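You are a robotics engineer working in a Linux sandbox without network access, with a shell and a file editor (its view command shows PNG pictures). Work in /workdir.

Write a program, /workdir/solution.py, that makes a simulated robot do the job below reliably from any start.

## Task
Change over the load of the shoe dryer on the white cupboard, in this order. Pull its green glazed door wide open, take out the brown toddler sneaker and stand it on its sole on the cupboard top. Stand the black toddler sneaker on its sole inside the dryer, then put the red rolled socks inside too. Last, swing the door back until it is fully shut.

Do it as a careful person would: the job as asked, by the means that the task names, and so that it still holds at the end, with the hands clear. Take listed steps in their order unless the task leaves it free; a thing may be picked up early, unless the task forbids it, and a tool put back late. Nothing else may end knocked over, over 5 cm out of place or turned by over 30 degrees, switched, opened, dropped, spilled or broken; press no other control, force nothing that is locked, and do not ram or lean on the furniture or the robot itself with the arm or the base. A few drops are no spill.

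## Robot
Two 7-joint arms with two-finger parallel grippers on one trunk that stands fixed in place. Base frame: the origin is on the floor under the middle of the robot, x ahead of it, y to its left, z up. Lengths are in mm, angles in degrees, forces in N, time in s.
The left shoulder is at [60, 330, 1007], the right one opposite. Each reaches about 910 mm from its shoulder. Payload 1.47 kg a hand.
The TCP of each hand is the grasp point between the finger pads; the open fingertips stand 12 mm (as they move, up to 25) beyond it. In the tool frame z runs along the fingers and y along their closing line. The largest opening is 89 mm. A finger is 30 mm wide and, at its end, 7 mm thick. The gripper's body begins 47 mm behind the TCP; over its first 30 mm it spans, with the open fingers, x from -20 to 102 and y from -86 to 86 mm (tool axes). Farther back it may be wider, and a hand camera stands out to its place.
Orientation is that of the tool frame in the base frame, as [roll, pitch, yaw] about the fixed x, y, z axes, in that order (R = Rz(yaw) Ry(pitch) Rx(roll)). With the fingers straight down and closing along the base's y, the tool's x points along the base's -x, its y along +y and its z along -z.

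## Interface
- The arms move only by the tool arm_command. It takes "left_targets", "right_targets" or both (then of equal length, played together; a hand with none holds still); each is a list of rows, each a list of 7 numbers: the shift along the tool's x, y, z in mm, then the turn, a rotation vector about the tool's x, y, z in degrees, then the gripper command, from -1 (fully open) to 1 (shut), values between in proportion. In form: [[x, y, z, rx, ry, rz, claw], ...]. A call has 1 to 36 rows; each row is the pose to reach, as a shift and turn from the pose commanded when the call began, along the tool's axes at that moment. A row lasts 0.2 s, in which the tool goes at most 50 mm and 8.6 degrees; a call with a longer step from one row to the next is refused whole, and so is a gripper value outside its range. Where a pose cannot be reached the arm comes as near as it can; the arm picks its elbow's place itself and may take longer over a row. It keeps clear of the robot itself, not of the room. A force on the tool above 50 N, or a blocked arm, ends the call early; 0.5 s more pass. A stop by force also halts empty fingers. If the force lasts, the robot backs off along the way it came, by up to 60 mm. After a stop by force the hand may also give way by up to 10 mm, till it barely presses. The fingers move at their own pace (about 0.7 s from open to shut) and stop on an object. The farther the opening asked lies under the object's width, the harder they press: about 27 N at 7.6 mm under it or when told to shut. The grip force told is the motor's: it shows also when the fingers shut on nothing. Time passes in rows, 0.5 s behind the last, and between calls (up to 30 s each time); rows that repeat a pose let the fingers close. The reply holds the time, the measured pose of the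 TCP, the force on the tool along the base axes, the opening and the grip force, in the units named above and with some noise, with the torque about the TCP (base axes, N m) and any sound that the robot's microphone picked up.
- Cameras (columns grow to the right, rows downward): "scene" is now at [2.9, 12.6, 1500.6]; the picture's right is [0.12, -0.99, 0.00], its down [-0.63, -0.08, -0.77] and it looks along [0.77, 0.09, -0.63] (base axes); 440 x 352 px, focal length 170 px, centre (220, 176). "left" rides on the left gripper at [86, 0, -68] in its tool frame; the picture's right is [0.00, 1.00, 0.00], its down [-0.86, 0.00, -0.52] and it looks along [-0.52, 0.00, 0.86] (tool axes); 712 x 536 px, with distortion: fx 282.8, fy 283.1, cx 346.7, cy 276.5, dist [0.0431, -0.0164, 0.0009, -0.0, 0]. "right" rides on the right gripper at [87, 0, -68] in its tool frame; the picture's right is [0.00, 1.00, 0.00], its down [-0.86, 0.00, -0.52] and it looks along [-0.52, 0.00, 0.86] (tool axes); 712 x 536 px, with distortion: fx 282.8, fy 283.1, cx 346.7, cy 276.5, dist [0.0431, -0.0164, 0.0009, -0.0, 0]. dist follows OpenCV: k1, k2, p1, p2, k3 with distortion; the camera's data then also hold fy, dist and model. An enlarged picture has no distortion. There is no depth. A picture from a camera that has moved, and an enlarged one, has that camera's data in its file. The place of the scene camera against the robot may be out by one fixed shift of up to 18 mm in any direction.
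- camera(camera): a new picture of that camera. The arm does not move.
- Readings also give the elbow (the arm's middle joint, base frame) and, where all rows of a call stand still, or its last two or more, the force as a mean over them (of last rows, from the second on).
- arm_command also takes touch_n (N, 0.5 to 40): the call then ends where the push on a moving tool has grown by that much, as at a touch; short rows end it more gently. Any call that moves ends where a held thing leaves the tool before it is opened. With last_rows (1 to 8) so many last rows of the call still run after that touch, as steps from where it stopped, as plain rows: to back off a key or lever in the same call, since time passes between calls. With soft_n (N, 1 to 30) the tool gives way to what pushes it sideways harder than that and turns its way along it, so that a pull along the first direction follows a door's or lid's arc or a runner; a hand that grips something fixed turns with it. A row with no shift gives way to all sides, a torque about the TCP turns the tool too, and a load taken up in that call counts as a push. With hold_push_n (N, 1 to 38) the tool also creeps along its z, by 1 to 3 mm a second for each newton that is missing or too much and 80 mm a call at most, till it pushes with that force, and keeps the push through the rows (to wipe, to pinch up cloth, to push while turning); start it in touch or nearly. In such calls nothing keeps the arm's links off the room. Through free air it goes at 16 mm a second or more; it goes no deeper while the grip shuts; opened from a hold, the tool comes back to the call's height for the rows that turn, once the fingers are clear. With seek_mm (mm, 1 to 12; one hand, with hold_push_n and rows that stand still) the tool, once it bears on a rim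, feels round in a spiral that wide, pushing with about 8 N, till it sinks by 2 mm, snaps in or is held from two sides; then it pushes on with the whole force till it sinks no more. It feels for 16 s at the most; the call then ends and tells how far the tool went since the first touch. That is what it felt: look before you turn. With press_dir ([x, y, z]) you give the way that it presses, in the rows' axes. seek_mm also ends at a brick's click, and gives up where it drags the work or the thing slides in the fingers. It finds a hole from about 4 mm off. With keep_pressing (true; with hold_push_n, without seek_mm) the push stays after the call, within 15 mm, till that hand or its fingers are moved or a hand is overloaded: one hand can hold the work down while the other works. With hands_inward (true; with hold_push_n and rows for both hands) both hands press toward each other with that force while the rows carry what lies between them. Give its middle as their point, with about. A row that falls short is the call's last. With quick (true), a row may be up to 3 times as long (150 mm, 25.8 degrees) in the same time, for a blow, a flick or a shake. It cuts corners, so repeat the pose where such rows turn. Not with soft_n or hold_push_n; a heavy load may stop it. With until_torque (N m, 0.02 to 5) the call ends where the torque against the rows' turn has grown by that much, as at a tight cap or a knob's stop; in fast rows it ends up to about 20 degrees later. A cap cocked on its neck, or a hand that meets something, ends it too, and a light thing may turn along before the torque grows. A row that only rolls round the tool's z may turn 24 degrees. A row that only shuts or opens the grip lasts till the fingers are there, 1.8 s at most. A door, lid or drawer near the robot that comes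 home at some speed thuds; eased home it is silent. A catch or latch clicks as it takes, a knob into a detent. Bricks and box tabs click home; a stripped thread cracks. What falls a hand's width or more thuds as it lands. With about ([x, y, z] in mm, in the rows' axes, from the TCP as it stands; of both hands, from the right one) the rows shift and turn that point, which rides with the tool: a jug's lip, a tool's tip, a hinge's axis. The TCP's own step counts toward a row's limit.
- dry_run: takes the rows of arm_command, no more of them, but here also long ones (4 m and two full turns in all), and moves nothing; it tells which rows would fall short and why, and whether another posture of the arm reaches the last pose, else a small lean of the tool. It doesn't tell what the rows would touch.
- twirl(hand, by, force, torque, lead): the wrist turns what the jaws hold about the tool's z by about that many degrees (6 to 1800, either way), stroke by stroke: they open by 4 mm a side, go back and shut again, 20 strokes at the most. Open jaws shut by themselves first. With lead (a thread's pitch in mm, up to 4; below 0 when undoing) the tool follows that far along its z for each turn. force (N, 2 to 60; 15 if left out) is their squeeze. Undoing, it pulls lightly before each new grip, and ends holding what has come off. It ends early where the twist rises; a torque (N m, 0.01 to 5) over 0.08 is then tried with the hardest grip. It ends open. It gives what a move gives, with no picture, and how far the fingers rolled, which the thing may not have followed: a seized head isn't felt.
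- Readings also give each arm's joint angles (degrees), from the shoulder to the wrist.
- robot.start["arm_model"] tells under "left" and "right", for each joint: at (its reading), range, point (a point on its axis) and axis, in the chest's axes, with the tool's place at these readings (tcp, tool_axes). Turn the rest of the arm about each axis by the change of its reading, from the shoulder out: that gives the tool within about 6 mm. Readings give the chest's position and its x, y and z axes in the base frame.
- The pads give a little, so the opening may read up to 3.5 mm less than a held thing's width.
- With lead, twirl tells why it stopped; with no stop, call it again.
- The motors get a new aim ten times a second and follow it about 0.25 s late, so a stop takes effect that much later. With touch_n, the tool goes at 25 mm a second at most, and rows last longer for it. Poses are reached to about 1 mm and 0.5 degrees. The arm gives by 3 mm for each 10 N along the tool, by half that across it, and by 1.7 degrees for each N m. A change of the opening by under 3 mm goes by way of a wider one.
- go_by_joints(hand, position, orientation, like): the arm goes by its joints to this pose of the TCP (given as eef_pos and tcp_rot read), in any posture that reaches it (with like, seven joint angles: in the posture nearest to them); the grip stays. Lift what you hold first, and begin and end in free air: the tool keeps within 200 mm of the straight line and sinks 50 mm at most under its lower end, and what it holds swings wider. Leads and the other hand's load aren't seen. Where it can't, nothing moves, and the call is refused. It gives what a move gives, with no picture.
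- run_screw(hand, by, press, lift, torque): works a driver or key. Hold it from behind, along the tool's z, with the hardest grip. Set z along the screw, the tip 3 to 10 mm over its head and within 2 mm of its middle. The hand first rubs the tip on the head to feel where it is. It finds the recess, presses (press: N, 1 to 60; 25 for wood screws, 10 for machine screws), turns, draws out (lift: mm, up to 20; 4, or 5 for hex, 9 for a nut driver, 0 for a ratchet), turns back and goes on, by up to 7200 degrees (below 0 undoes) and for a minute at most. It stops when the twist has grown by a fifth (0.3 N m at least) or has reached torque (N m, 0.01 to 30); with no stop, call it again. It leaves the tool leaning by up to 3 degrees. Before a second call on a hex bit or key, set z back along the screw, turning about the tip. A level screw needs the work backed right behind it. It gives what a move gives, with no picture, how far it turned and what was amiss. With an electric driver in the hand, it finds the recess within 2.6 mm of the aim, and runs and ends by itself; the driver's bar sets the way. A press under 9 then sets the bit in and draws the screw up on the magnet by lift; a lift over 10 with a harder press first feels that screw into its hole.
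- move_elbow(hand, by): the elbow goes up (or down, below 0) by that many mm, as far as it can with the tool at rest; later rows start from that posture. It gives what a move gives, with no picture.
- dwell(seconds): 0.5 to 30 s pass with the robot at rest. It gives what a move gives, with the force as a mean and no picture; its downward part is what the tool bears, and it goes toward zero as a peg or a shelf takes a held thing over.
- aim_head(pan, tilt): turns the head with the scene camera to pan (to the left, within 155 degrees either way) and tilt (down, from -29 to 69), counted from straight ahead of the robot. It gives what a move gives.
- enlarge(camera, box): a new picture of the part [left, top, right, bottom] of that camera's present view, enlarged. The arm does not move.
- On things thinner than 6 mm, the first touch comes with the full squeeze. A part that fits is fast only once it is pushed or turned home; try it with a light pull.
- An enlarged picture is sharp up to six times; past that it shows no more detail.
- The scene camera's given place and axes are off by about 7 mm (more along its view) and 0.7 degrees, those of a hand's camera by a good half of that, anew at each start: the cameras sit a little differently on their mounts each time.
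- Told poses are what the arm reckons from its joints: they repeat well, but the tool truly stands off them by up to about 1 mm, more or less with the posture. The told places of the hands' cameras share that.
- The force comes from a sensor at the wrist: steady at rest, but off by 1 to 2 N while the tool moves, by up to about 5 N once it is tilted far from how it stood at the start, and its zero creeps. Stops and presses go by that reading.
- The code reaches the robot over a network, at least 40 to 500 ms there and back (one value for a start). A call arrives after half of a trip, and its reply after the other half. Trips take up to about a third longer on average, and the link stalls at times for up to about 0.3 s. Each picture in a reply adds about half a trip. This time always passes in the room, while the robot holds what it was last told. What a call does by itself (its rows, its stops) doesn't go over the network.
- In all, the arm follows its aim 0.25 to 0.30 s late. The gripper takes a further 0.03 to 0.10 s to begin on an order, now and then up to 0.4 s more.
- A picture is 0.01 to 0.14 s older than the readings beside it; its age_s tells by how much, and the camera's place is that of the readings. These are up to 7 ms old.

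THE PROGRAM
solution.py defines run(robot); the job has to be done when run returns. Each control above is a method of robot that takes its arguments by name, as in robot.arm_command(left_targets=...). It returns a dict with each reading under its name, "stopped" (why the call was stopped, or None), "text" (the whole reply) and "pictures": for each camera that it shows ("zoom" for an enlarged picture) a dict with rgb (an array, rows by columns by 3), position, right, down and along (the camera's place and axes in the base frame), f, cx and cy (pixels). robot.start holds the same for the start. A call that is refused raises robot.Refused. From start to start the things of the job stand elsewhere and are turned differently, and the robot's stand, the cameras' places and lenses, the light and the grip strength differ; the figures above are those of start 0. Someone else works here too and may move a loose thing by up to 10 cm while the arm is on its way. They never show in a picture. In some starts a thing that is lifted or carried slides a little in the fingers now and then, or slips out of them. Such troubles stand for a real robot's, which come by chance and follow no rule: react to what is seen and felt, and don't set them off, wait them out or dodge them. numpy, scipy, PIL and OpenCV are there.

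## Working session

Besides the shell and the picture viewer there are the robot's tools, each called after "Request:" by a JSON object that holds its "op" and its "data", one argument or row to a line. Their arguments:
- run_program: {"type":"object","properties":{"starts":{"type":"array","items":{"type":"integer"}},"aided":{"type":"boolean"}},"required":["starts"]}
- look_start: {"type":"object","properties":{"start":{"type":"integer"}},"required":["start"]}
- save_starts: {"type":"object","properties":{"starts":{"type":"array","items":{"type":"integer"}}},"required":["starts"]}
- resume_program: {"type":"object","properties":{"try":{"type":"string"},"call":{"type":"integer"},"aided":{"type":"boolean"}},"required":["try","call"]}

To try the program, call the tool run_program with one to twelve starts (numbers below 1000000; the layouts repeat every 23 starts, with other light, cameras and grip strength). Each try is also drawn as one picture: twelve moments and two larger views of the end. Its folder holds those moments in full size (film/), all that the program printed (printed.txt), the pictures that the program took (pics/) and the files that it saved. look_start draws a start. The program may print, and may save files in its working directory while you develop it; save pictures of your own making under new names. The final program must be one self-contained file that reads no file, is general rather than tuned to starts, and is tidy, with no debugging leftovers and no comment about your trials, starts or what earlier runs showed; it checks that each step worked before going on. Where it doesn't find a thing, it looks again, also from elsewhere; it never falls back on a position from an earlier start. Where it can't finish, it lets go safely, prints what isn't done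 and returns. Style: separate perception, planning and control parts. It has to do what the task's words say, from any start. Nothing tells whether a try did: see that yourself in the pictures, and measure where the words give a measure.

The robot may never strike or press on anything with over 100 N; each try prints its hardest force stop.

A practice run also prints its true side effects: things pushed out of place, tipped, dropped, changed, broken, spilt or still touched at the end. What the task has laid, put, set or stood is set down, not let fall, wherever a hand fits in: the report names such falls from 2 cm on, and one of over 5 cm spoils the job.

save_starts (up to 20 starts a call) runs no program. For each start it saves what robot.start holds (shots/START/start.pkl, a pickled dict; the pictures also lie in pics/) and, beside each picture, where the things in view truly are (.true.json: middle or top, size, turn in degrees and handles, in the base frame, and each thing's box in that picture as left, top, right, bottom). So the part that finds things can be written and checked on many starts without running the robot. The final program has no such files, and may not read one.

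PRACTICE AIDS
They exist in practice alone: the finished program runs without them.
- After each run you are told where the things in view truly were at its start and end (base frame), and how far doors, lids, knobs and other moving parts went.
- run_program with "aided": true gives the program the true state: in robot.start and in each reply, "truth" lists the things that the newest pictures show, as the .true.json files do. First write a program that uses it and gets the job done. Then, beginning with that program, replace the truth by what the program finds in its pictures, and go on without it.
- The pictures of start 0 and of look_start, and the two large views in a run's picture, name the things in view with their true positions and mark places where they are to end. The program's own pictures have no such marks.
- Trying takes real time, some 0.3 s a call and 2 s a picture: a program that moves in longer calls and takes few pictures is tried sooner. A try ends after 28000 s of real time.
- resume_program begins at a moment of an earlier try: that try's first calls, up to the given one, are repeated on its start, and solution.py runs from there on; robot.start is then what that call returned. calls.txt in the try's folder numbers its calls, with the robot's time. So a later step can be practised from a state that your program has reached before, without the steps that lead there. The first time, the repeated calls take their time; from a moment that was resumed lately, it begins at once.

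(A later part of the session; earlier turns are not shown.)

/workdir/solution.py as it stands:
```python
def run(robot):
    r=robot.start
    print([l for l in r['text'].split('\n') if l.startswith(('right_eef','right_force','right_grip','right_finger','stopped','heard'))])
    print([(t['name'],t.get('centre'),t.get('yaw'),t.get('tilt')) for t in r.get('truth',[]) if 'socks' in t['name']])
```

```bash
cd /workdir && cat solution.py | head -20; echo ----; cat dev/mk3.sh; echo ----; sh dev/mk3.sh && cmp solution.py dev/sol_034.py && echo SAME && python3 -m py_compile solution.py && wc solution.py
```

```text
def run(robot):
    r=robot.start
    print([l for l in r['text'].split('\n') if l.startswith(('right_eef','right_force','right_grip','right_finger','stopped','heard'))])
    print([(t['name'],t.get('centre'),t.get('yaw'),t.get('tilt')) for t in r.get('truth',[]) if 'socks' in t['name']])
----
cd /workdir; cat dev/src/*.py > solution.py; if [ "$1" = spy ]; then cat dev/truth.py >> solution.py; cat dev/spy.py >> solution.py; fi; if [ -n "$2" ]; then cat dev/$2.py >> solution.py; fi
----
SAME
  2360  12749 110804 solution.py
```

```bash
cd /workdir && grep -nEi "truth|pickle|open\(|imwrite|\.save\(|debug|todo|trial|earlier run|start [0-9]|np\.load|json" solution.py; echo "--- prints"; grep -n "print(" solution.py; echo "--- head"; sed -n 1,60p solution.py; echo ...; echo "--- tail"; tail -n 90 solution.py; ls
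```

```text
--- prints
2348:                print(f'The {hand} hand could not be drawn clear, as {failure}.')
2358:            print(f'Stopped, as {failure}. Not done:', '; '.join(title for title, _ in steps[index:]))
--- head
"""Change over the load of a shoe dryer with two arms.

Parts: geometry, models of robot and room, perception, planning, control, and the job.
Lengths are in mm, angles in degrees, forces in N; poses are 4 x 4 matrices in the base frame.
"""
from collections import Counter
from dataclasses import dataclass, field, replace
from functools import cache, partial
from itertools import islice, permutations, product

import cv2
import numpy as np
from scipy.ndimage import map_coordinates
from scipy.optimize import least_squares
from scipy.spatial.transform import Rotation


class Failure(Exception):
    """A step could not be done."""


# ======================================================================================
# Geometry
# ======================================================================================

def turn(axis, degrees):
    """Rotation about 'x', 'y' or 'z'; an array of angles gives an array of poses."""
    angle = np.radians(np.asarray(degrees, float))
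    i, j = {'x': (1, 2), 'y': (2, 0), 'z': (0, 1)}[axis]
    pose = np.tile(np.eye(4), angle.shape + (1, 1))
    pose[..., i, i] = pose[..., j, j] = np.cos(angle)
    pose[..., j, i] = np.sin(angle)
    pose[..., i, j] = -pose[..., j, i]
    return pose


def shift(x=0.0, y=0.0, z=0.0):
    vector = np.stack(np.broadcast_arrays(x, y, z), -1)
    pose = np.tile(np.eye(4), vector.shape[:-1] + (1, 1))
    pose[..., :3, 3] = vector
    return pose


def planar(x, y, z, yaw):
    return shift(x, y, z) @ turn('z', yaw)


def pointing(heading, pitch):
    """Tool attitude with the fingers along heading, pitched down, and the camera on top."""
    return turn('z', heading) @ turn('y', 90.0 + np.asarray(pitch)) @ turn('z', 180.0)


def invert(pose):
    out = np.array(pose)
    out[..., :3, :3] = np.swapaxes(pose[..., :3, :3], -1, -2)
    out[..., :3, 3] = -np.einsum('...ij,...j->...i', out[..., :3, :3], pose[..., :3, 3])
    return out


def transform(pose, points):
...
--- tail
            self.ease_off(hand, leave)
        elif body.holds(hand) and body.pose(hand)[2, 3] > route[-1][2, 3] + 5:
            # It hangs aslant and has touched down with one end: press it level.
            body.move(hand, [route[-1]], speed=20, touch_n=8)
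        body.grip(hand, leave.opening)
        body.move(hand, leave.waypoints[1:], speed=100)
        return True

    def carry(self, transfer):
        """Take the lifted thing to its goal, or back if the way is blocked; tells whether it got there."""
        body, hand, legs = self.body, transfer.motion.hand, transfer.motion.legs
        if self.put_down(hand, legs['carry'].waypoints[1:], legs['leave'], leans(transfer.goal)):
            return True
        if body.holds(hand):
            poses = legs['carry'].poses()
            back = poses[separation(poses, body.pose(hand))[0].argmin():1:-1]
            leave = replace(legs['reach'], waypoints=legs['reach'].waypoints[::-1])
            if self.put_down(hand, [*back, poses[0]], leave):
                return False
        self.dropped.add(transfer.name)
        self.let_go(hand, legs['reach'].opening)
        return False

    def let_go(self, hand, opening=OPEN):
        """Set down what the hand may still hold, open it and draw it back."""
        self.lower(hand, self.body.pose(hand), 110)
        self.body.grip(hand, opening)
        self.body.move(hand, [plan_retreat(self.room, hand, self.body.pose(hand), opening)], speed=80)

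    def carry_out(self, transfer):
        """Run a Transfer as far as it goes well, and look at what came of it."""
        transfer = self.approach(transfer)
        if not transfer:
            return
        name, done = transfer.name, self.pick_up(transfer) and self.carry(transfer)
        if done:
            self.room = self.room.with_thing(name, transfer.end())
            self.dropped.discard(name)
        else:
            self.room.failed[name, transfer.site] += 1
        if not done or leans(transfer.goal):
            self.upset.add(name)
        self.confirmed.discard(name)
        self.notice(self.look(transfer.motion.hand))

    def bring(self, name):
        """Move things, one at a time and planning anew, till this one is seen in its place."""
        inside = name == BROWN
        for _ in range(MOST_TRANSFERS):
            self.find(inside)
            placed = in_place(self.room, name)
            if placed and name not in self.dropped:
                return
            first_out = name == BROWN and self.room.in_dryer(self.room.things[name])
            steps = plan_steps(self.room, name, room_for_later(self.room) if first_out else ())
            if placed and not steps:
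                return
            if not steps:
                raise Failure(f'no way was found to move the {name}')
            self.carry_out(steps[0])
            inside = self.room.in_dryer(self.room.things.get(steps[0].name, steps[0].start))
        raise Failure(f'the {name} would not stay in the fingers or in its place')

    def check_load(self):
        self.confirmed.clear()
        self.find(inside=True)
        for name in SHAPES:
            self.bring(name)

    def withdraw(self):
        """Let go of whatever a hand still holds, and take both hands clear."""
        for hand in HANDS:
            try:
                if self.body.claw[hand] == 1:
                    self.let_go(hand)
                self.park([hand])
            except Failure as failure:
                print(f'The {hand} hand could not be drawn clear, as {failure}.')


def run(robot):
    job = Job(robot)
    steps = job.steps()
    for index, (_, step) in enumerate(steps):
        try:
            step()
        except Failure as failure:
            print(f'Stopped, as {failure}. Not done:', '; '.join(title for title, _ in steps[index:]))
            break
    job.withdraw()
__pycache__
dev
pics
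runs
shots
solution.py
start0
```

Request:
{"op": "run_program", "data": {
  "starts": [71,72,73,74,75,76,77,78,79,80]
}}

```text
start 71: the program ran to its end; ended at 379 s after 182 calls; force stops 0; side effects: none; picture: runs/047_start71/film.png
truly, at the start (base frame, mm): shoe dryer door middle [569.0, 60.0, 953.0], turned to 0.0 degrees (shut 0.0, open 110.0); right toddler suede sneaker middle [680.0, 20.0, 869.0], turned -180.0 degrees; shoe-care cupboard top top [755.0, 250.0, 800.0], turned -90.0 degrees; right toddler mesh sneaker middle [593.0, -325.0, 835.0], turned 73.0 degrees; shoe dryer top [740.0, 70.0, 836.0], turned 90.0 degrees; rolled socks middle [725.0, -333.0, 830.0], turned -69.0 degrees; start button of the shoe dryer middle [558.0, -80.0, 1128.0], slid to -0.0 (shut 0.0, open 4.0); shoe proofer bottle middle [640.0, 800.0, 912.0], turned -180.0 degrees; shoe brush middle [623.0, 680.0, 842.0], turned -180.0 degrees; left kids boot middle [630.0, 521.0, 857.0], turned 176.0 degrees; right kids boot middle [630.0, 409.0, 857.0], turned -180.0 degrees; shoe cream dauber middle [730.0, 724.0, 809.0], turned 90.0 degrees
truly, at the end (base frame, mm): shoe dryer door middle [569.0, 60.0, 953.0], turned to 0.0 degrees (shut 0.0, open 110.0); right toddler suede sneaker middle [847.0, -260.0, 833.0], turned 165.0 degrees; right toddler mesh sneaker middle [684.0, 151.0, 871.0], turned 17.0 degrees; shoe dryer top [740.0, 70.0, 836.0], turned 90.0 degrees; rolled socks middle [665.0, 21.0, 867.0], turned -155.0 degrees
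truly, parts that move: shoe dryer door turns from 0 (shut) to 110 (open) degrees: 0 at the start, 0 to 104.3 on the way, 0 at the end; start button of the shoe dryer slides from 0 (shut) to 4 (open) mm: -0 at the start, -0 to -0 on the way, -0 at the end; shoe dryer fan turns from 0 (shut) to 360 (open) degrees: -0 at the start, -0 to -0 on the way, 0 at the end; right shoe-care cupboard door turns from 0 (shut) to 108 (open) degrees: 0 at the start, 0 to 0 on the way, 0 at the end

start 72: the program ran to its end; ended at 379 s after 215 calls; force stops 0; side effects: none; picture: runs/047_start72/film.png
truly, at the start (base frame, mm): shoe dryer door middle [603.0, 89.0, 953.0], turned to 0.0 degrees (shut 0.0, open 110.0); right toddler suede sneaker middle [717.0, 57.0, 869.0], turned -175.0 degrees; shoe-care cupboard top top [855.0, 250.0, 800.0], turned -90.0 degrees; right toddler mesh sneaker middle [716.0, -281.0, 835.0], turned 75.0 degrees; shoe dryer top [773.0, 112.0, 836.0], turned 95.0 degrees; rolled socks middle [822.0, -308.0, 830.0], turned -3.0 degrees; start button of the shoe dryer middle [603.0, -52.0, 1128.0], slid to -0.0 (shut 0.0, open 4.0)
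truly, at the end (base frame, mm): shoe dryer door middle [603.0, 89.0, 953.0], turned to 0.0 degrees (shut 0.0, open 110.0); right toddler suede sneaker middle [856.0, -183.0, 833.0], turned -180.0 degrees; shoe-care cupboard top top [855.0, 250.0, 800.0], turned -90.0 degrees; right toddler mesh sneaker middle [711.0, 171.0, 871.0], turned 8.0 degrees; shoe dryer top [773.0, 112.0, 836.0], turned 95.0 degrees; rolled socks middle [699.0, 47.0, 866.0], turned 5.0 degrees
truly, parts that move: shoe dryer door turns from 0 (shut) to 110 (open) degrees: 0 at the start, 0 to 105.3 on the way, 0 at the end; start button of the shoe dryer slides from 0 (shut) to 4 (open) mm: -0 at the start, -0 to -0 on the way, -0 at the end; shoe dryer fan turns from 0 (shut) to 360 (open) degrees: -0 at the start, -0 to -0 on the way, -0 at the end; right shoe-care cupboard door turns from 0 (shut) to 108 (open) degrees: 0 at the start, 0 to 0 on the way, 0 at the end

start 73: the program ran to its end; ended at 340 s after 171 calls; force stops 0; side effects: none; picture: runs/047_start73/film.png
truly, at the start (base frame, mm): shoe dryer door middle [596.0, 61.0, 953.0], turned to 0.0 degrees (shut 0.0, open 110.0); right toddler suede sneaker middle [709.0, 28.0, 869.0], turned -176.0 degrees; right toddler mesh sneaker middle [658.0, -345.0, 835.0], turned -134.0 degrees; shoe dryer top [765.0, 82.0, 836.0], turned 94.0 degrees; rolled socks middle [828.0, -303.0, 830.0], turned 131.0 degrees; start button of the shoe dryer middle [593.0, -79.0, 1128.0], slid to -0.0 (shut 0.0, open 4.0); shoe dryer middle [781.0, 83.0, 977.0], turned 94.0 degrees
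truly, at the end (base frame, mm): shoe dryer door middle [596.0, 61.0, 953.0], turned to 0.0 degrees (shut 0.0, open 110.0); right toddler suede sneaker middle [654.0, -190.0, 833.0], turned -168.0 degrees; right toddler mesh sneaker middle [702.0, 136.0, 871.0], turned -150.0 degrees; shoe dryer top [765.0, 82.0, 836.0], turned 94.0 degrees; rolled socks middle [691.0, -7.0, 866.0], turned 170.0 degrees
truly, parts that move: shoe dryer door turns from 0 (shut) to 110 (open) degrees: 0 at the start, 0 to 105 on the way, 0 at the end; start button of the shoe dryer slides from 0 (shut) to 4 (open) mm: -0 at the start, -0 to -0 on the way, -0 at the end; shoe dryer fan turns from 0 (shut) to 360 (open) degrees: -0 at the start, -0 to -0 on the way, -0 at the end; right shoe-care cupboard door turns from 0 (shut) to 108 (open) degrees: 0 at the start, 0 to 0 on the way, 0 at the end

start 74: the program ran to its end; ended at 382 s after 192 calls; force stops 0; side effects: none; picture: runs/047_start74/film.png
truly, at the start (base frame, mm): shoe dryer door middle [569.0, 160.0, 953.0], turned to 0.0 degrees (shut 0.0, open 110.0); right toddler suede sneaker middle [680.0, 120.0, 869.0], turned -180.0 degrees; shoe-care cupboard top top [755.0, 350.0, 800.0], turned -90.0 degrees; right toddler mesh sneaker middle [732.0, -185.0, 835.0], turned 41.0 degrees; shoe dryer top [740.0, 170.0, 836.0], turned 90.0 degrees; rolled socks middle [579.0, -139.0, 830.0], turned 106.0 degrees; start button of the shoe dryer middle [557.0, 20.0, 1128.0], slid to -0.0 (shut 0.0, open 4.0); shoe dryer middle [756.0, 170.0, 977.0], turned 90.0 degrees
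truly, at the end (base frame, mm): shoe dryer door middle [569.0, 160.0, 953.0], turned to 0.0 degrees (shut 0.0, open 110.0); right toddler suede sneaker middle [847.0, -212.0, 833.0], turned -144.0 degrees; shoe-care cupboard top top [755.0, 350.0, 800.0], turned -90.0 degrees; right toddler mesh sneaker middle [686.0, 214.0, 871.0], turned 12.0 degrees; shoe dryer top [740.0, 170.0, 836.0], turned 90.0 degrees; rolled socks middle [660.0, 92.0, 866.0], turned -1.0 degrees
truly, parts that move: shoe dryer door turns from 0 (shut) to 110 (open) degrees: 0 at the start, 0 to 105.9 on the way, 0 at the end; start button of the shoe dryer slides from 0 (shut) to 4 (open) mm: -0 at the start, -0 to -0 on the way, -0 at the end; shoe dryer fan turns from 0 (shut) to 360 (open) degrees: 0 at the start, 0 to 0 on the way, 0 at the end; right shoe-care cupboard door turns from 0 (shut) to 108 (open) degrees: 0 at the start, 0 to 0 on the way, 0 at the end

start 75: the program ran to its end; ended at 268 s after 160 calls; force stops 0; side effects: none; picture: runs/047_start75/film.png
truly, at the start (base frame, mm): shoe dryer door middle [669.0, 60.0, 953.0], turned to 0.0 degrees (shut 0.0, open 110.0); right toddler suede sneaker middle [780.0, 20.0, 869.0], turned -180.0 degrees; right toddler mesh sneaker middle [694.0, -196.0, 835.0], turned 14.0 degrees; shoe dryer top [840.0, 70.0, 836.0], turned 90.0 degrees; rolled socks middle [805.0, -311.0, 830.0], turned 144.0 degrees; start button of the shoe dryer middle [658.0, -80.0, 1128.0], slid to -0.0 (shut 0.0, open 4.0)
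truly, at the end (base frame, mm): shoe dryer door middle [669.0, 60.0, 953.0], turned to 0.0 degrees (shut 0.0, open 110.0); right toddler suede sneaker middle [914.0, -225.0, 833.0], turned 179.0 degrees; right toddler mesh sneaker middle [771.0, 132.0, 871.0], turned 12.0 degrees; shoe dryer top [840.0, 70.0, 836.0], turned 90.0 degrees; rolled socks middle [762.0, -10.0, 866.0], turned 179.0 degrees
truly, parts that move: shoe dryer door turns from 0 (shut) to 110 (open) degrees: 0 at the start, 0 to 105.4 on the way, 0 at the end; start button of the shoe dryer slides from 0 (shut) to 4 (open) mm: -0 at the start, -0 to -0 on the way, -0 at the end; shoe dryer fan turns from 0 (shut) to 360 (open) degrees: -0 at the start, -0 to -0 on the way, -0 at the end; right shoe-care cupboard door turns from 0 (shut) to 108 (open) degrees: 0 at the start, 0 to 0 on the way, 0 at the end

start 76: the program ran to its end; ended at 339 s after 195 calls; force stops 0; side effects: none; picture: runs/047_start76/film.png
truly, at the start (base frame, mm): shoe dryer door middle [669.0, 160.0, 953.0], turned to 0.0 degrees (shut 0.0, open 110.0); right toddler suede sneaker middle [780.0, 120.0, 869.0], turned -180.0 degrees; shoe-care cupboard top top [855.0, 350.0, 800.0], turned -90.0 degrees; right toddler mesh sneaker middle [841.0, -158.0, 835.0], turned -114.0 degrees; shoe dryer top [840.0, 170.0, 836.0], turned 90.0 degrees; rolled socks middle [727.0, -214.0, 830.0], turned 102.0 degrees; start button of the shoe dryer middle [657.0, 20.0, 1128.0], slid to -0.0 (shut 0.0, open 4.0)
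truly, at the end (base frame, mm): shoe dryer door middle [669.0, 160.0, 953.0], turned to 0.0 degrees (shut 0.0, open 110.0); right toddler suede sneaker middle [703.0, -104.0, 833.0], turned -179.0 degrees; right toddler mesh sneaker middle [765.0, 127.0, 871.0], turned -148.0 degrees; shoe dryer top [840.0, 170.0, 836.0], turned 90.0 degrees; rolled socks middle [752.0, 238.0, 867.0], turned 31.0 degrees
truly, parts that move: shoe dryer door turns from 0 (shut) to 110 (open) degrees: 0 at the start, 0 to 105.3 on the way, 0 at the end; start button of the shoe dryer slides from 0 (shut) to 4 (open) mm: -0 at the start, -0 to -0 on the way, -0 at the end; shoe dryer fan turns from 0 (shut) to 360 (open) degrees: -0 at the start, -0 to -0 on the way, -0 at the end; right shoe-care cupboard door turns from 0 (shut) to 108 (open) degrees: 0 at the start, 0 to 0 on the way, 0 at the end

start 77: the program ran to its end; ended at 356 s after 196 calls; force stops 0; side effects: none; picture: runs/047_start77/film.png
truly, at the start (base frame, mm): shoe dryer door middle [619.0, 60.0, 953.0], turned to 0.0 degrees (shut 0.0, open 110.0); right toddler suede sneaker middle [730.0, 20.0, 869.0], turned -180.0 degrees; shoe-care cupboard top top [805.0, 250.0, 800.0], turned -90.0 degrees; right toddler mesh sneaker middle [781.0, -344.0, 835.0], turned -86.0 degrees; shoe dryer top [790.0, 70.0, 836.0], turned 90.0 degrees; rolled socks middle [691.0, -323.0, 830.0], turned 92.0 degrees; start button of the shoe dryer middle [608.0, -80.0, 1128.0], slid to -0.0 (shut 0.0, open 4.0); shoe proofer bottle trigger middle [720.0, 800.0, 980.0], turned to -0.0 degrees (shut 0.0, open 20.0); shoe proofer bottle middle [690.0, 800.0, 912.0], turned -180.0 degrees; shoe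 brush middle [673.0, 680.0, 842.0], turned -180.0 degrees; left kids boot middle [680.0, 521.0, 857.0], turned 176.0 degrees; right kids boot middle [680.0, 410.0, 857.0], turned -180.0 degrees
truly, at the end (base frame, mm): shoe dryer door middle [619.0, 60.0, 953.0], turned to 0.0 degrees (shut 0.0, open 110.0); right toddler suede sneaker middle [636.0, -219.0, 833.0], turned -150.0 degrees; shoe-care cupboard top top [805.0, 250.0, 800.0], turned -90.0 degrees; right toddler mesh sneaker middle [733.0, 133.0, 871.0], turned -3.0 degrees; shoe dryer top [790.0, 70.0, 836.0], turned 90.0 degrees; rolled socks middle [710.0, 11.0, 866.0], turned 0.0 degrees
truly, parts that move: shoe dryer door turns from 0 (shut) to 110 (open) degrees: 0 at the start, 0 to 105 on the way, 0 at the end; start button of the shoe dryer slides from 0 (shut) to 4 (open) mm: -0 at the start, -0 to -0 on the way, -0 at the end; shoe proofer bottle trigger turns from 0 (shut) to 20 (open) degrees: -0 at the start, -0 to -0 on the way, -0 at the end; shoe dryer fan turns from 0 (shut) to 360 (open) degrees: -0 at the start, -0 to -0 on the way, -0 at the end; right shoe-care cupboard door turns from 0 (shut) to 108 (open) degrees: 0 at the start, 0 to 0 on the way, 0 at the end

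start 78: the program ran to its end; ended at 390 s after 211 calls; force stops 0; side effects: none; picture: runs/047_start78/film.png
truly, at the start (base frame, mm): shoe dryer door middle [605.0, 126.0, 953.0], turned to 0.0 degrees (shut 0.0, open 110.0); right toddler suede sneaker middle [716.0, 87.0, 869.0], turned -180.0 degrees; shoe-care cupboard top top [805.0, 250.0, 800.0], turned -90.0 degrees; right toddler mesh sneaker middle [637.0, -235.0, 835.0], turned 167.0 degrees; shoe dryer top [776.0, 138.0, 836.0], turned 90.0 degrees; rolled socks middle [703.0, -357.0, 830.0], turned -79.0 degrees; start button of the shoe dryer middle [595.0, -14.0, 1128.0], slid to -0.0 (shut 0.0, open 4.0); shoe dryer middle [792.0, 138.0, 977.0], turned 90.0 degrees
truly, at the end (base frame, mm): shoe dryer door middle [605.0, 126.0, 953.0], turned to 0.0 degrees (shut 0.0, open 110.0); right toddler suede sneaker middle [861.0, -220.0, 833.0], turned 163.0 degrees; shoe-care cupboard top top [805.0, 250.0, 800.0], turned -90.0 degrees; right toddler mesh sneaker middle [719.0, 196.0, 871.0], turned 179.0 degrees; shoe dryer top [776.0, 138.0, 836.0], turned 90.0 degrees; rolled socks middle [698.0, 78.0, 866.0], turned 0.0 degrees
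truly, parts that move: shoe dryer door turns from 0 (shut) to 110 (open) degrees: 0 at the start, 0 to 105.2 on the way, 0 at the end; start button of the shoe dryer slides from 0 (shut) to 4 (open) mm: -0 at the start, -0 to -0 on the way, -0 at the end; shoe dryer fan turns from 0 (shut) to 360 (open) degrees: -0 at the start, -0 to -0 on the way, -0 at the end; right shoe-care cupboard door turns from 0 (shut) to 108 (open) degrees: 0 at the start, 0 to 0 on the way, 0 at the end

start 79: the program ran to its end; ended at 417 s after 216 calls; force stops 0; side effects: none; picture: runs/047_start79/film.png
truly, at the start (base frame, mm): shoe dryer door middle [619.0, 110.0, 953.0], turned to 0.0 degrees (shut 0.0, open 110.0); right toddler suede sneaker middle [730.0, 70.0, 869.0], turned -180.0 degrees; shoe-care cupboard top top [805.0, 300.0, 800.0], turned -90.0 degrees; right toddler mesh sneaker middle [774.0, -134.0, 835.0], turned 4.0 degrees; shoe dryer top [790.0, 120.0, 836.0], turned 90.0 degrees; rolled socks middle [732.0, -261.0, 830.0], turned -16.0 degrees; start button of the shoe dryer middle [608.0, -30.0, 1128.0], slid to -0.0 (shut 0.0, open 4.0); left kids boot middle [680.0, 571.0, 857.0], turned 176.0 degrees; shoe brush middle [673.0, 730.0, 842.0], turned -180.0 degrees
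truly, at the end (base frame, mm): shoe dryer door middle [619.0, 110.0, 953.0], turned to 0.0 degrees (shut 0.0, open 110.0); right toddler suede sneaker middle [903.0, -247.0, 833.0], turned -134.0 degrees; right toddler mesh sneaker middle [735.0, 179.0, 871.0], turned -180.0 degrees; shoe dryer top [790.0, 120.0, 836.0], turned 90.0 degrees; rolled socks middle [711.0, 60.0, 866.0], turned 0.0 degrees
truly, parts that move: shoe dryer door turns from 0 (shut) to 110 (open) degrees: 0 at the start, 0 to 105 on the way, 0 at the end; start button of the shoe dryer slides from 0 (shut) to 4 (open) mm: -0 at the start, -0 to -0 on the way, -0 at the end; shoe dryer fan turns from 0 (shut) to 360 (open) degrees: -0 at the start, -0 to -0 on the way, 0 at the end; right shoe-care cupboard door turns from 0 (shut) to 108 (open) degrees: 0 at the start, 0 to 0 on the way, 0 at the end

start 80: the program ran to its end; ended at 295 s after 166 calls; force stops 0; side effects: none; picture: runs/047_start80/film.png
truly, at the start (base frame, mm): shoe dryer door middle [584.0, 158.0, 953.0], turned to 0.0 degrees (shut 0.0, open 110.0); right toddler suede sneaker middle [701.0, 137.0, 869.0], turned -170.0 degrees; shoe-care cupboard top top [755.0, 350.0, 800.0], turned -90.0 degrees; right toddler mesh sneaker middle [821.0, -133.0, 835.0], turned 50.0 degrees; shoe dryer top [751.0, 197.0, 836.0], turned 100.0 degrees; rolled socks middle [663.0, -240.0, 830.0], turned 47.0 degrees; start button of the shoe dryer middle [597.0, 18.0, 1128.0], slid to -0.0 (shut 0.0, open 4.0); shoe dryer middle [767.0, 200.0, 977.0], turned 100.0 degrees
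truly, at the end (base frame, mm): shoe dryer door middle [584.0, 158.0, 953.0], turned to 0.0 degrees (shut 0.0, open 110.0); right toddler suede sneaker middle [607.0, -142.0, 833.0], turned -151.0 degrees; shoe-care cupboard top top [755.0, 350.0, 800.0], turned -90.0 degrees; right toddler mesh sneaker middle [674.0, 248.0, 871.0], turned 22.0 degrees; shoe dryer top [751.0, 197.0, 836.0], turned 100.0 degrees; rolled socks middle [694.0, 129.0, 866.0], turned 25.0 degrees
truly, parts that move: shoe dryer door turns from 0 (shut) to 110 (open) degrees: 0 at the start, 0 to 105.4 on the way, 0 at the end; start button of the shoe dryer slides from 0 (shut) to 4 (open) mm: -0 at the start, -0 to -0 on the way, -0 at the end; shoe dryer fan turns from 0 (shut) to 360 (open) degrees: -0 at the start, -0 to -0 on the way, -0 at the end; right shoe-care cupboard door turns from 0 (shut) to 108 (open) degrees: 0 at the start, 0 to 0 on the way, 0 at the end
```

```bash
cd /workdir && ls dev | tr '\n' ' '; echo; ls runs/047_start71 runs/047_start71/film; for s in 71 72 73 74 75 76 77 78 79 80; do echo "== $s: printed: [$(cat runs/047_start$s/printed.txt)]"; done; sed -n 1,25p runs/047_start72/calls.txt | cut -c1-260
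```

```text
ak.py base.py cam.py ch.py data.py e3.py e4.py e5.py e6.py e7.py e8.py hull.py hull0.npz hull1.npz kin.py kin0.py lay.py lay0.png lay1.png lib.py m0.png m1.png m1.py m2.py m3.py m4.py m5.py mk.sh mk2.sh mk3.sh mock0.py mont.py o1.txt o2.txt ov.py p1.py p2.py p3.py p4.py p5.py p6.py p7.py pl.py q.py q1.py q2.py q3.py q4.py q5.py r1.py r2.py r3.py r4.py r5.py r6.py rect.py rp.pkl rp.py s1.py s2.py s3.py sh.py sheet.png sheet.py sheet0.png sol_025.py sol_034.py spy.py src src_015 src_025 src_034 sub.py summ.py t1.py t10.py t11.py t2.py t3.py t4.py t5.py t6.py t7.py t8.py t9.py tip.py truth.py xp.py xr.py 
runs/047_start71:
calls.txt
film
film.png
pics
printed.txt
solution.py

runs/047_start71/film:
00_0s.png
01_21s.png
02_35s.png
03_63s.png
04_81s.png
05_105s.png
06_136s.png
07_178s.png
08_216s.png
09_274s.png
10_323s.png
11_379s.png
== 71: printed: []
== 72: printed: []
== 73: printed: []
== 74: printed: []
== 75: printed: []
== 76: printed: []
== 77: printed: []
== 78: printed: []
== 79: printed: []
== 80: printed: []
1 1.6 s arm_command
2 3.1 s go_by_joints
3 4.6 s go_by_joints
4 6.1 s go_by_joints
5 7.6 s go_by_joints
6 9.2 s arm_command
7 10.4 s go_by_joints
8 11.6 s go_by_joints
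9 13.1 s go_by_joints
10 14.6 s go_by_joints
11 16.1 s go_by_joints
12 16.1 s camera
13 16.8 s camera
14 16.9 s enlarge
15 20.1 s go_by_joints
16 21.6 s go_by_joints
17 22.8 s go_by_joints
18 24.1 s go_by_joints
19 25.4 s go_by_joints
20 26.6 s go_by_joints
21 26.7 s camera
22 30.0 s go_by_joints
23 31.1 s go_by_joints
24 32.3 s go_by_joints
25 33.4 s go_by_joints
```

View /workdir/runs/047_start80/film.png

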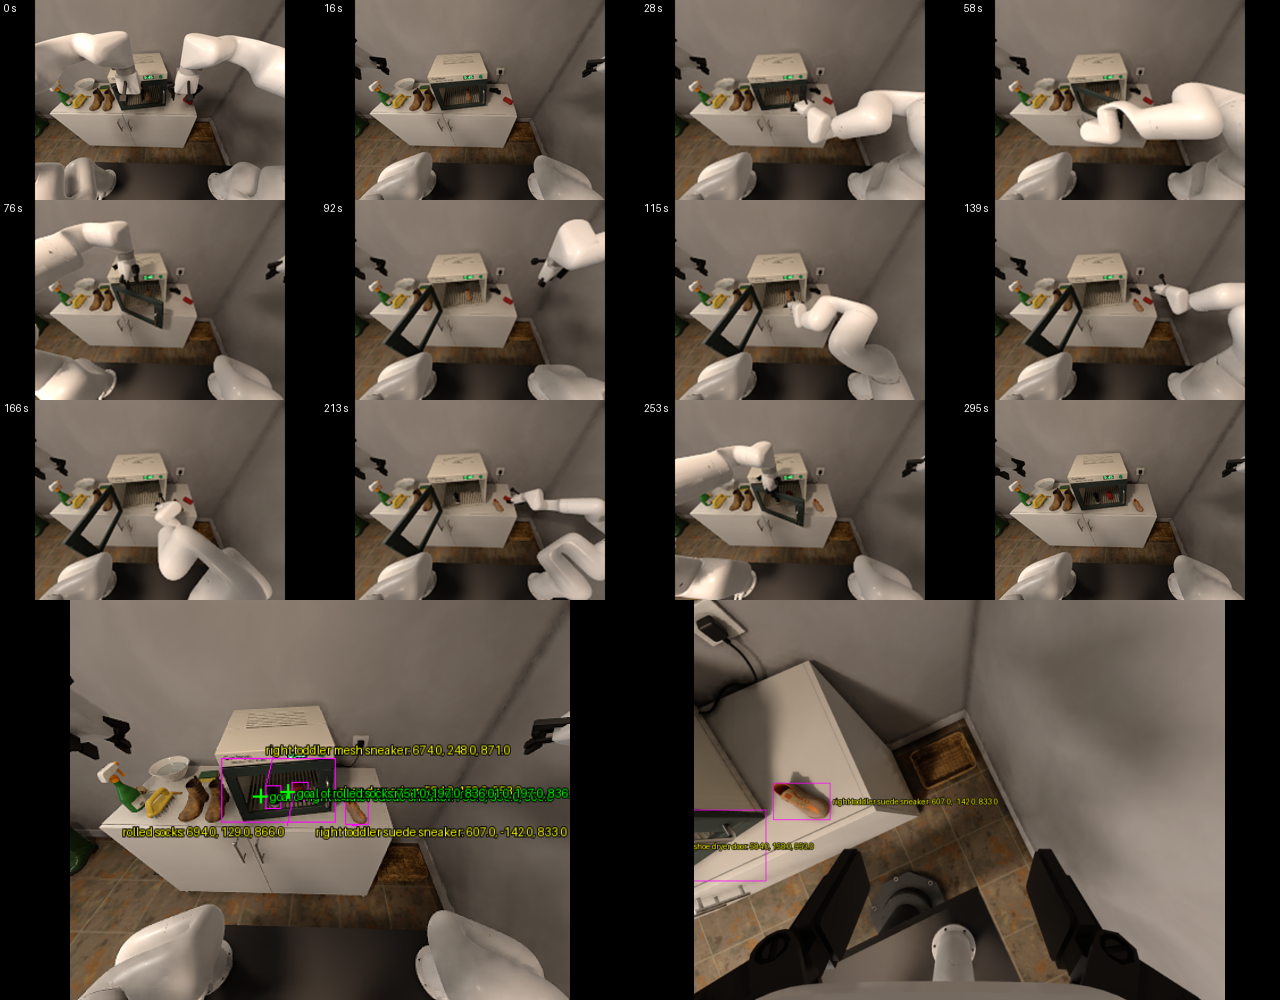

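```bash
cd /workdir && cat dev/summ.py | head -60; echo ------; for s in 71 72 73 74 75 76 77 78 79 80; do echo "== $s"; grep -vE "^[0-9]+ [0-9.]+ s [a-z_]+$" runs/047_start$s/calls.txt | cut -c1-200; done; echo; for d in runs/034_start35 runs/039_start55 runs/039_start52 runs/045_start63; do [ -d $d ] && echo "== $d" && grep -vE "^[0-9]+ [0-9.]+ s [a-z_]+$" $d/calls.txt | cut -c1-200; done
python3 - <<'E'
from PIL import Image, ImageDraw
import glob
ims=[]
for s in range(71,81):
    f=sorted(glob.glob(f'/workdir/runs/047_start{s}/film/*.png'))[-1]
    im=Image.open(f).convert('RGB'); w,h=im.size
    im=im.crop((int(w*.1),int(h*.15),int(w*.9),int(h*.65))).resize((528,264),Image.LANCZOS)
    ImageDraw.Draw(im).text((4,4),str(s),fill='yellow'); ims.append(im)
S=Image.new('RGB',(528*3,264*4))
for i,im in enumerate(ims): S.paste(im,((i%3)*528,(i//3)*264))
S.save('/workdir/dev/ends_047.png')
E
```

```text
import json,glob,pickle,sys
for s in range(23):
    th={}
    for c in ['scene','left','right']:
        for t in json.load(open(f'shots/{s}/pics/000_{c}.true.json'))['things']: th[t['name']]=t
    d=pickle.load(open(f'shots/{s}/start.pkl','rb'))
    print('==',s,d['left_eef_pos'],d['right_eef_pos'],d['head pan, tilt'])
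    for n,t in th.items():
        print('   ',n,{k:v for k,v in t.items() if k not in('name','box','moves','tilt','now')})
------
== 71
== 72
== 73
== 74
== 75
== 76
== 77
== 78
== 79
== 80

== runs/034_start35
== runs/039_start55
== runs/039_start52
== runs/045_start63
```

View /workdir/dev/ends_047.png

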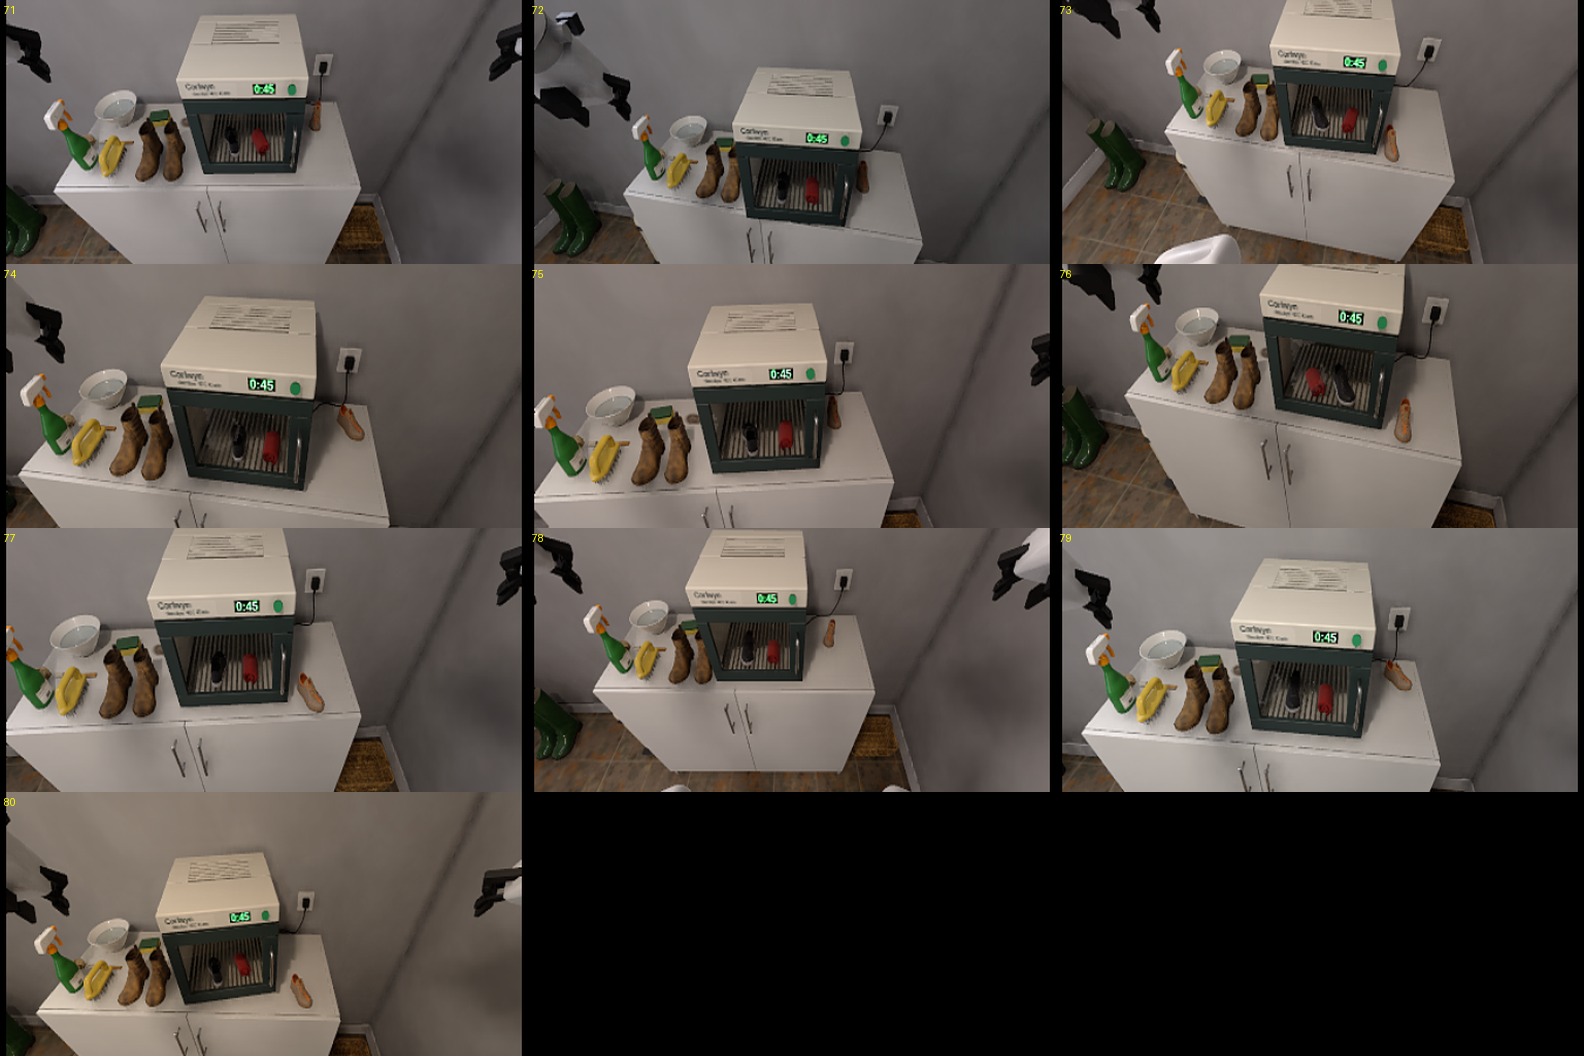

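```bash
cd /workdir && cat dev/sheet.py; echo -----; cat dev/mont.py; echo -----; ls runs/047_start79/pics | head -80 | tr '\n' ' '; echo; cat runs/047_start79/pics/$(ls runs/047_start79/pics | grep json | sed -n 5p); echo; grep -n "def approach" -A95 solution.py | sed -n 1,130p
```

```text
import sys,cv2,numpy as np,pickle,glob
def sheet(ims,cols,out,w=None):
    H=max(i.shape[0] for i in ims);W=max(i.shape[1] for i in ims)
    ims=[cv2.copyMakeBorder(i,0,H-i.shape[0],0,W-i.shape[1],0) for i in ims]
    while len(ims)%cols: ims.append(ims[0]*0)
    m=np.vstack([np.hstack(ims[i:i+cols]) for i in range(0,len(ims),cols)])
    if w: m=cv2.resize(m,None,fx=w/m.shape[1],fy=w/m.shape[1],interpolation=cv2.INTER_AREA)
    cv2.imwrite(out,m)
if __name__=='__main__':
    fs=sys.argv[3:];ims=[]
    for f in fs:
        im=pickle.load(open(f,'rb'))['rgb'][:,:,::-1].copy() if f.endswith('pkl') else cv2.imread(f)
        if im.shape[1]!=712: im=cv2.resize(im,(int(im.shape[1]*536/im.shape[0]),536),interpolation=cv2.INTER_CUBIC)
        cv2.putText(im,f.split('/')[-1][:-4],(5,25),0,0.9,(0,255,255),2);ims.append(im)
    sheet(ims,int(sys.argv[1]),'dev/sheet.png',int(sys.argv[2]))
-----
import cv2,numpy as np
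ims=[]
for s in range(23):
    im=cv2.imread(f'shots/{s}/pics/000_scene.png')[60:290,40:400]
    im=cv2.resize(im,None,fx=1.3,fy=1.3,interpolation=cv2.INTER_CUBIC)
    cv2.putText(im,str(s),(5,20),0,0.7,(0,255,255),2)
    ims.append(im)
ims.append(ims[0]*0)
for k in range(2):
    cv2.imwrite(f'dev/m{k}.png',np.vstack([np.hstack(ims[k*12+i*4:k*12+i*4+4]) for i in range(3)]))
-----
000_left.json 000_left.png 000_right.json 000_right.png 000_scene.json 000_scene.png 014_scene.json 014_scene.png 015_scene.json 015_scene.png 016_zoom.json 016_zoom.png 026_right.json 026_right.png 033_right.json 033_right.png 039_right.json 039_right.png 050_right.json 050_right.png 071_left.json 071_left.png 082_left.json 082_left.png 099_right.json 099_right.png 101_right.json 101_right.png 111_right.json 111_right.png 118_right.json 118_right.png 121_right.json 121_right.png 132_right.json 132_right.png 145_left.json 145_left.png 147_left.json 147_left.png 158_left.json 158_left.png 175_right.json 175_right.png 177_right.json 177_right.png 187_right.json 187_right.png 204_left.json 204_left.png 215_right.json 215_right.png 227_left.json 227_left.png 238_right.json 238_right.png 247_right.json 247_right.png 
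{"position": [-1.5, 9.5, 1492.4], "right": [0.0938, -0.9956, 0.0], "down": [-0.6909, -0.0651, -0.72], "along": [0.7168, 0.0675, -0.694], "f": 216.2, "cx": 220.0, "cy": 176.0, "age_s": 0.028}
2208:    def approach(self, transfer):
2209-        """Bring the open fingers round the thing, looking twice on the way.
2210-
2211-        Returns the Transfer as it then stands, or None with the hand back in free air.
2212-        """
2213-        body, hand, name = self.body, transfer.motion.hand, transfer.name
2214-        way = transfer.motion.legs['reach'].waypoints
2215-        if not self.go_to(transfer.motion, transfer.motion.legs['reach'].opening):
2216-            self.room.failed[name, transfer.site] += 2
2217-            return None
2218-        for stage, options in (1, {'speed': 100}), (2, {'touch_n': 6}):
2219-            self.notice(self.look(hand))
2220-            adjusted = name in self.room.things and CarryPlanner(self.room, name).adjusted(transfer)
2221-            if not adjusted:
2222-                self.room.failed[name, transfer.site] += 0.5
2223-                body.move(hand, way[:stage][::-1])
2224-                return None
2225-            transfer, way = adjusted, adjusted.motion.legs['reach'].waypoints
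2226-            body.move(hand, [way[stage]], **options)
2227-            if separation(body.pose(hand), way[stage])[0] > 6:
2228-                self.room.failed[name, transfer.site] += 1
2229-                self.confirmed.discard(name)
2230-                body.move(hand, way[:stage][::-1], speed=100)
2231-                return None
2232-        return transfer
2233-
2234-    def pick_up(self, transfer):
2235-        """Grip and lift the thing; if it does not come along, leave it and go back to free air."""
2236-        body, hand, shape = self.body, transfer.motion.hand, SHAPES[transfer.name]
2237-        reach, route = transfer.motion.legs['reach'], transfer.motion.legs['carry'].waypoints
2238-        width = body.squeeze(hand)
2239-        if 25 < width < 7 + (shape.width if stands(transfer.start) else shape.height):
2240-            if not body.move(hand, [moved(route[0], (0, 0, LIFT))], speed=60) and body.opening(hand) > 25:
2241-                return True
2242-            self.lower(hand, route[0])
2243-        body.grip(hand, reach.opening)
2244-        body.move(hand, reach.waypoints[1::-1], speed=100)
2245-        return False
2246-
2247-    def lower(self, hand, pose, beyond=20):
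2248-        """Let the hand down to that pose or a little beyond, till what it holds touches down."""
2249-        if self.body.holds(hand):
2250-            self.body.move(hand, [moved(pose, (0, 0, -beyond))], speed=20, touch_n=3)
2251-
2252-    def ease_off(self, hand, leave):
2253-        """Open and draw back by thirds, so that a leaning sneaker slides off the finger under it."""
2254-        body, step = self.body, (leave.waypoints[1] - leave.waypoints[0])[:3, 3] / 3
2255-        for _ in range(3):
2256-            body.grip(hand, min(body.opening(hand) + 12, leave.opening))
2257-            body.move(hand, [moved(body.pose(hand), step)], speed=40)
2258-
2259-    def put_down(self, hand, route, leave, leaning=False):
2260-        """Carry the held thing along the route, set it down and leave it; tells whether it got there.
2261-
2262-        The way through the dryer's mouth is gone slowly and ends at a touch.
2263-        """
2264-        body, way = self.body, [*route[:-1], moved(route[-1], (0, 0, LIFT))]
2265-        mouth = len(way) - 3 * self.room.in_dryer(route[-1])
2266-        for waypoints, options in (way[:mouth], {}), (way[mouth:], {'touch_n': 12}):
2267-            if (waypoints and body.move(hand, waypoints, speed=150, **options)) or not body.holds(hand):
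2268-                return False
2269-        self.lower(hand, route[-1])
2270-        if leaning:
2271-            self.ease_off(hand, leave)
2272-        elif body.holds(hand) and body.pose(hand)[2, 3] > route[-1][2, 3] + 5:
2273-            # It hangs aslant and has touched down with one end: press it level.
2274-            body.move(hand, [route[-1]], speed=20, touch_n=8)
2275-        body.grip(hand, leave.opening)
2276-        body.move(hand, leave.waypoints[1:], speed=100)
2277-        return True
2278-
2279-    def carry(self, transfer):
2280-        """Take the lifted thing to its goal, or back if the way is blocked; tells whether it got there."""
2281-        body, hand, legs = self.body, transfer.motion.hand, transfer.motion.legs
2282-        if self.put_down(hand, legs['carry'].waypoints[1:], legs['leave'], leans(transfer.goal)):
2283-            return True
2284-        if body.holds(hand):
2285-            poses = legs['carry'].poses()
2286-            back = poses[separation(poses, body.pose(hand))[0].argmin():1:-1]
2287-            leave = replace(legs['reach'], waypoints=legs['reach'].waypoints[::-1])
2288-            if self.put_down(hand, [*back, poses[0]], leave):
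2289-                return False
2290-        self.dropped.add(transfer.name)
2291-        self.let_go(hand, legs['reach'].opening)
2292-        return False
2293-
2294-    def let_go(self, hand, opening=OPEN):
2295-        """Set down what the hand may still hold, open it and draw it back."""
2296-        self.lower(hand, self.body.pose(hand), 110)
2297-        self.body.grip(hand, opening)
2298-        self.body.move(hand, [plan_retreat(self.room, hand, self.body.pose(hand), opening)], speed=80)
2299-
2300-    def carry_out(self, transfer):
2301-        """Run a Transfer as far as it goes well, and look at what came of it."""
2302-        transfer = self.approach(transfer)
2303-        if not transfer:
```

```bash
cd /workdir && cat > dev/hands.py <<'E'
import sys,glob,cv2,numpy as np,os
def rows(run,cols=14):
    fs=[f for f in sorted(glob.glob(run+'/pics/*.png')) if ('left' in f or 'right' in f)]
    fs=fs[8:-2]
    ims=[]
    for f in fs:
        im=cv2.imread(f)[90:470,150:560]
        im=cv2.resize(im,(205,190),interpolation=cv2.INTER_AREA)
        cv2.putText(im,run[-2:]+':'+os.path.basename(f)[:5],(3,15),0,0.5,(0,255,255),1);ims.append(im)
    while len(ims)%cols: ims.append(ims[0]*0)
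    return [np.hstack(ims[i:i+cols]) for i in range(0,len(ims),cols)]
out=sys.argv[1]
cv2.imwrite(out,np.vstack([r for s in sys.argv[2:] for r in rows(f'runs/047_start{s}',9)]))
E
python3 dev/hands.py dev/h1.png 71 72 73; python3 dev/hands.py dev/h2.png 74 75 76; python3 dev/hands.py dev/h3.png 77 78; python3 dev/hands.py dev/h4.png 79 80
for s in 71 72 73 74 75 76 77 78 79 80; do echo "$s $(awk '{c=substr($4,1,1); if($4=="aim_head")c="h"; printf "%s", c}' runs/047_start$s/calls.txt | sed -E 's/g+/g/g' | python3 -c "
import sys,re
print(re.sub(r'a+',lambda m:str(len(m.group())),sys.stdin.read()).replace('c',' c '))")"; done
```

```text
71 1g1g c  c eg c g c g c 7 c g1g6 c g1 c g1 c 1 c 7 c g c 1 c 8 c g c 1 c 8 c g c g c g1g6 c g c 8 c g
72 1g1g c  c eg c g c g c 7 c g1g6 c g1 c g c 1 c 7 c 1g c 1 c 6 c g1 c g1 c g c g c 1 c 8 c g c 1 c 8 c g c g c g1g6 c g c 8 c g
73 1g1g c  c eg c g c g c 7 c g1g6 c g1 c g c 1 c 7 c g c 1 c 8 c g c 1 c 8 c g c g c g6 c g c 8 c g
74 1g1g c  c eg c g c g c 7 c g7 c g1 c g c 1 c 7 c g c 1 c 8 c g c 1 c 8 c g c g c g1g6 c g c 8 c g
75 1g1g c  c eg c g c g c 7 c g1g6 c g1 c g c 1 c 7 c 1g c 1 c 8 c g c 1 c 8 c g c g c g6 c g c 8 c g
76 1g1g c  c eg c g c g c 7 c g1g6 c g1 c g c 1 c 7 c g1 c 1 c 8 c g c 1 c 9 c g c g c g1g6 c g c 8 c g
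77 1g1g c  c eg c g c g c 7 c g1g6 c g1 c g c 1 c 7 c g c 1g c g c g c 1 c 8 c g c 1 c 8 c g c 1 c 8 c g c g c g6 c g c 8 c g
78 1g1g c  c eg c g c g c 7 c g1g6 c g1 c g1 c 1 c 7 c g c 1 c 8 c g c 1 c 8 c g c g c g1g6 c g c 8 c g
79 1g1g c  c eg c g c g c 7 c g1g6 c g1 c g1 c 1 c 7 c g c 1 c 8 c g c 1 c 8 c g c 1 c 8 c g c g c g1g6 c g c 8 c g
80 1g1g c  c eg c g c g c 7 c g1g6 c g1 c g c 1 c 7 c g c 1 c 8 c g c 1 c 8 c g c g c g6 c g1 c 8 c g
```

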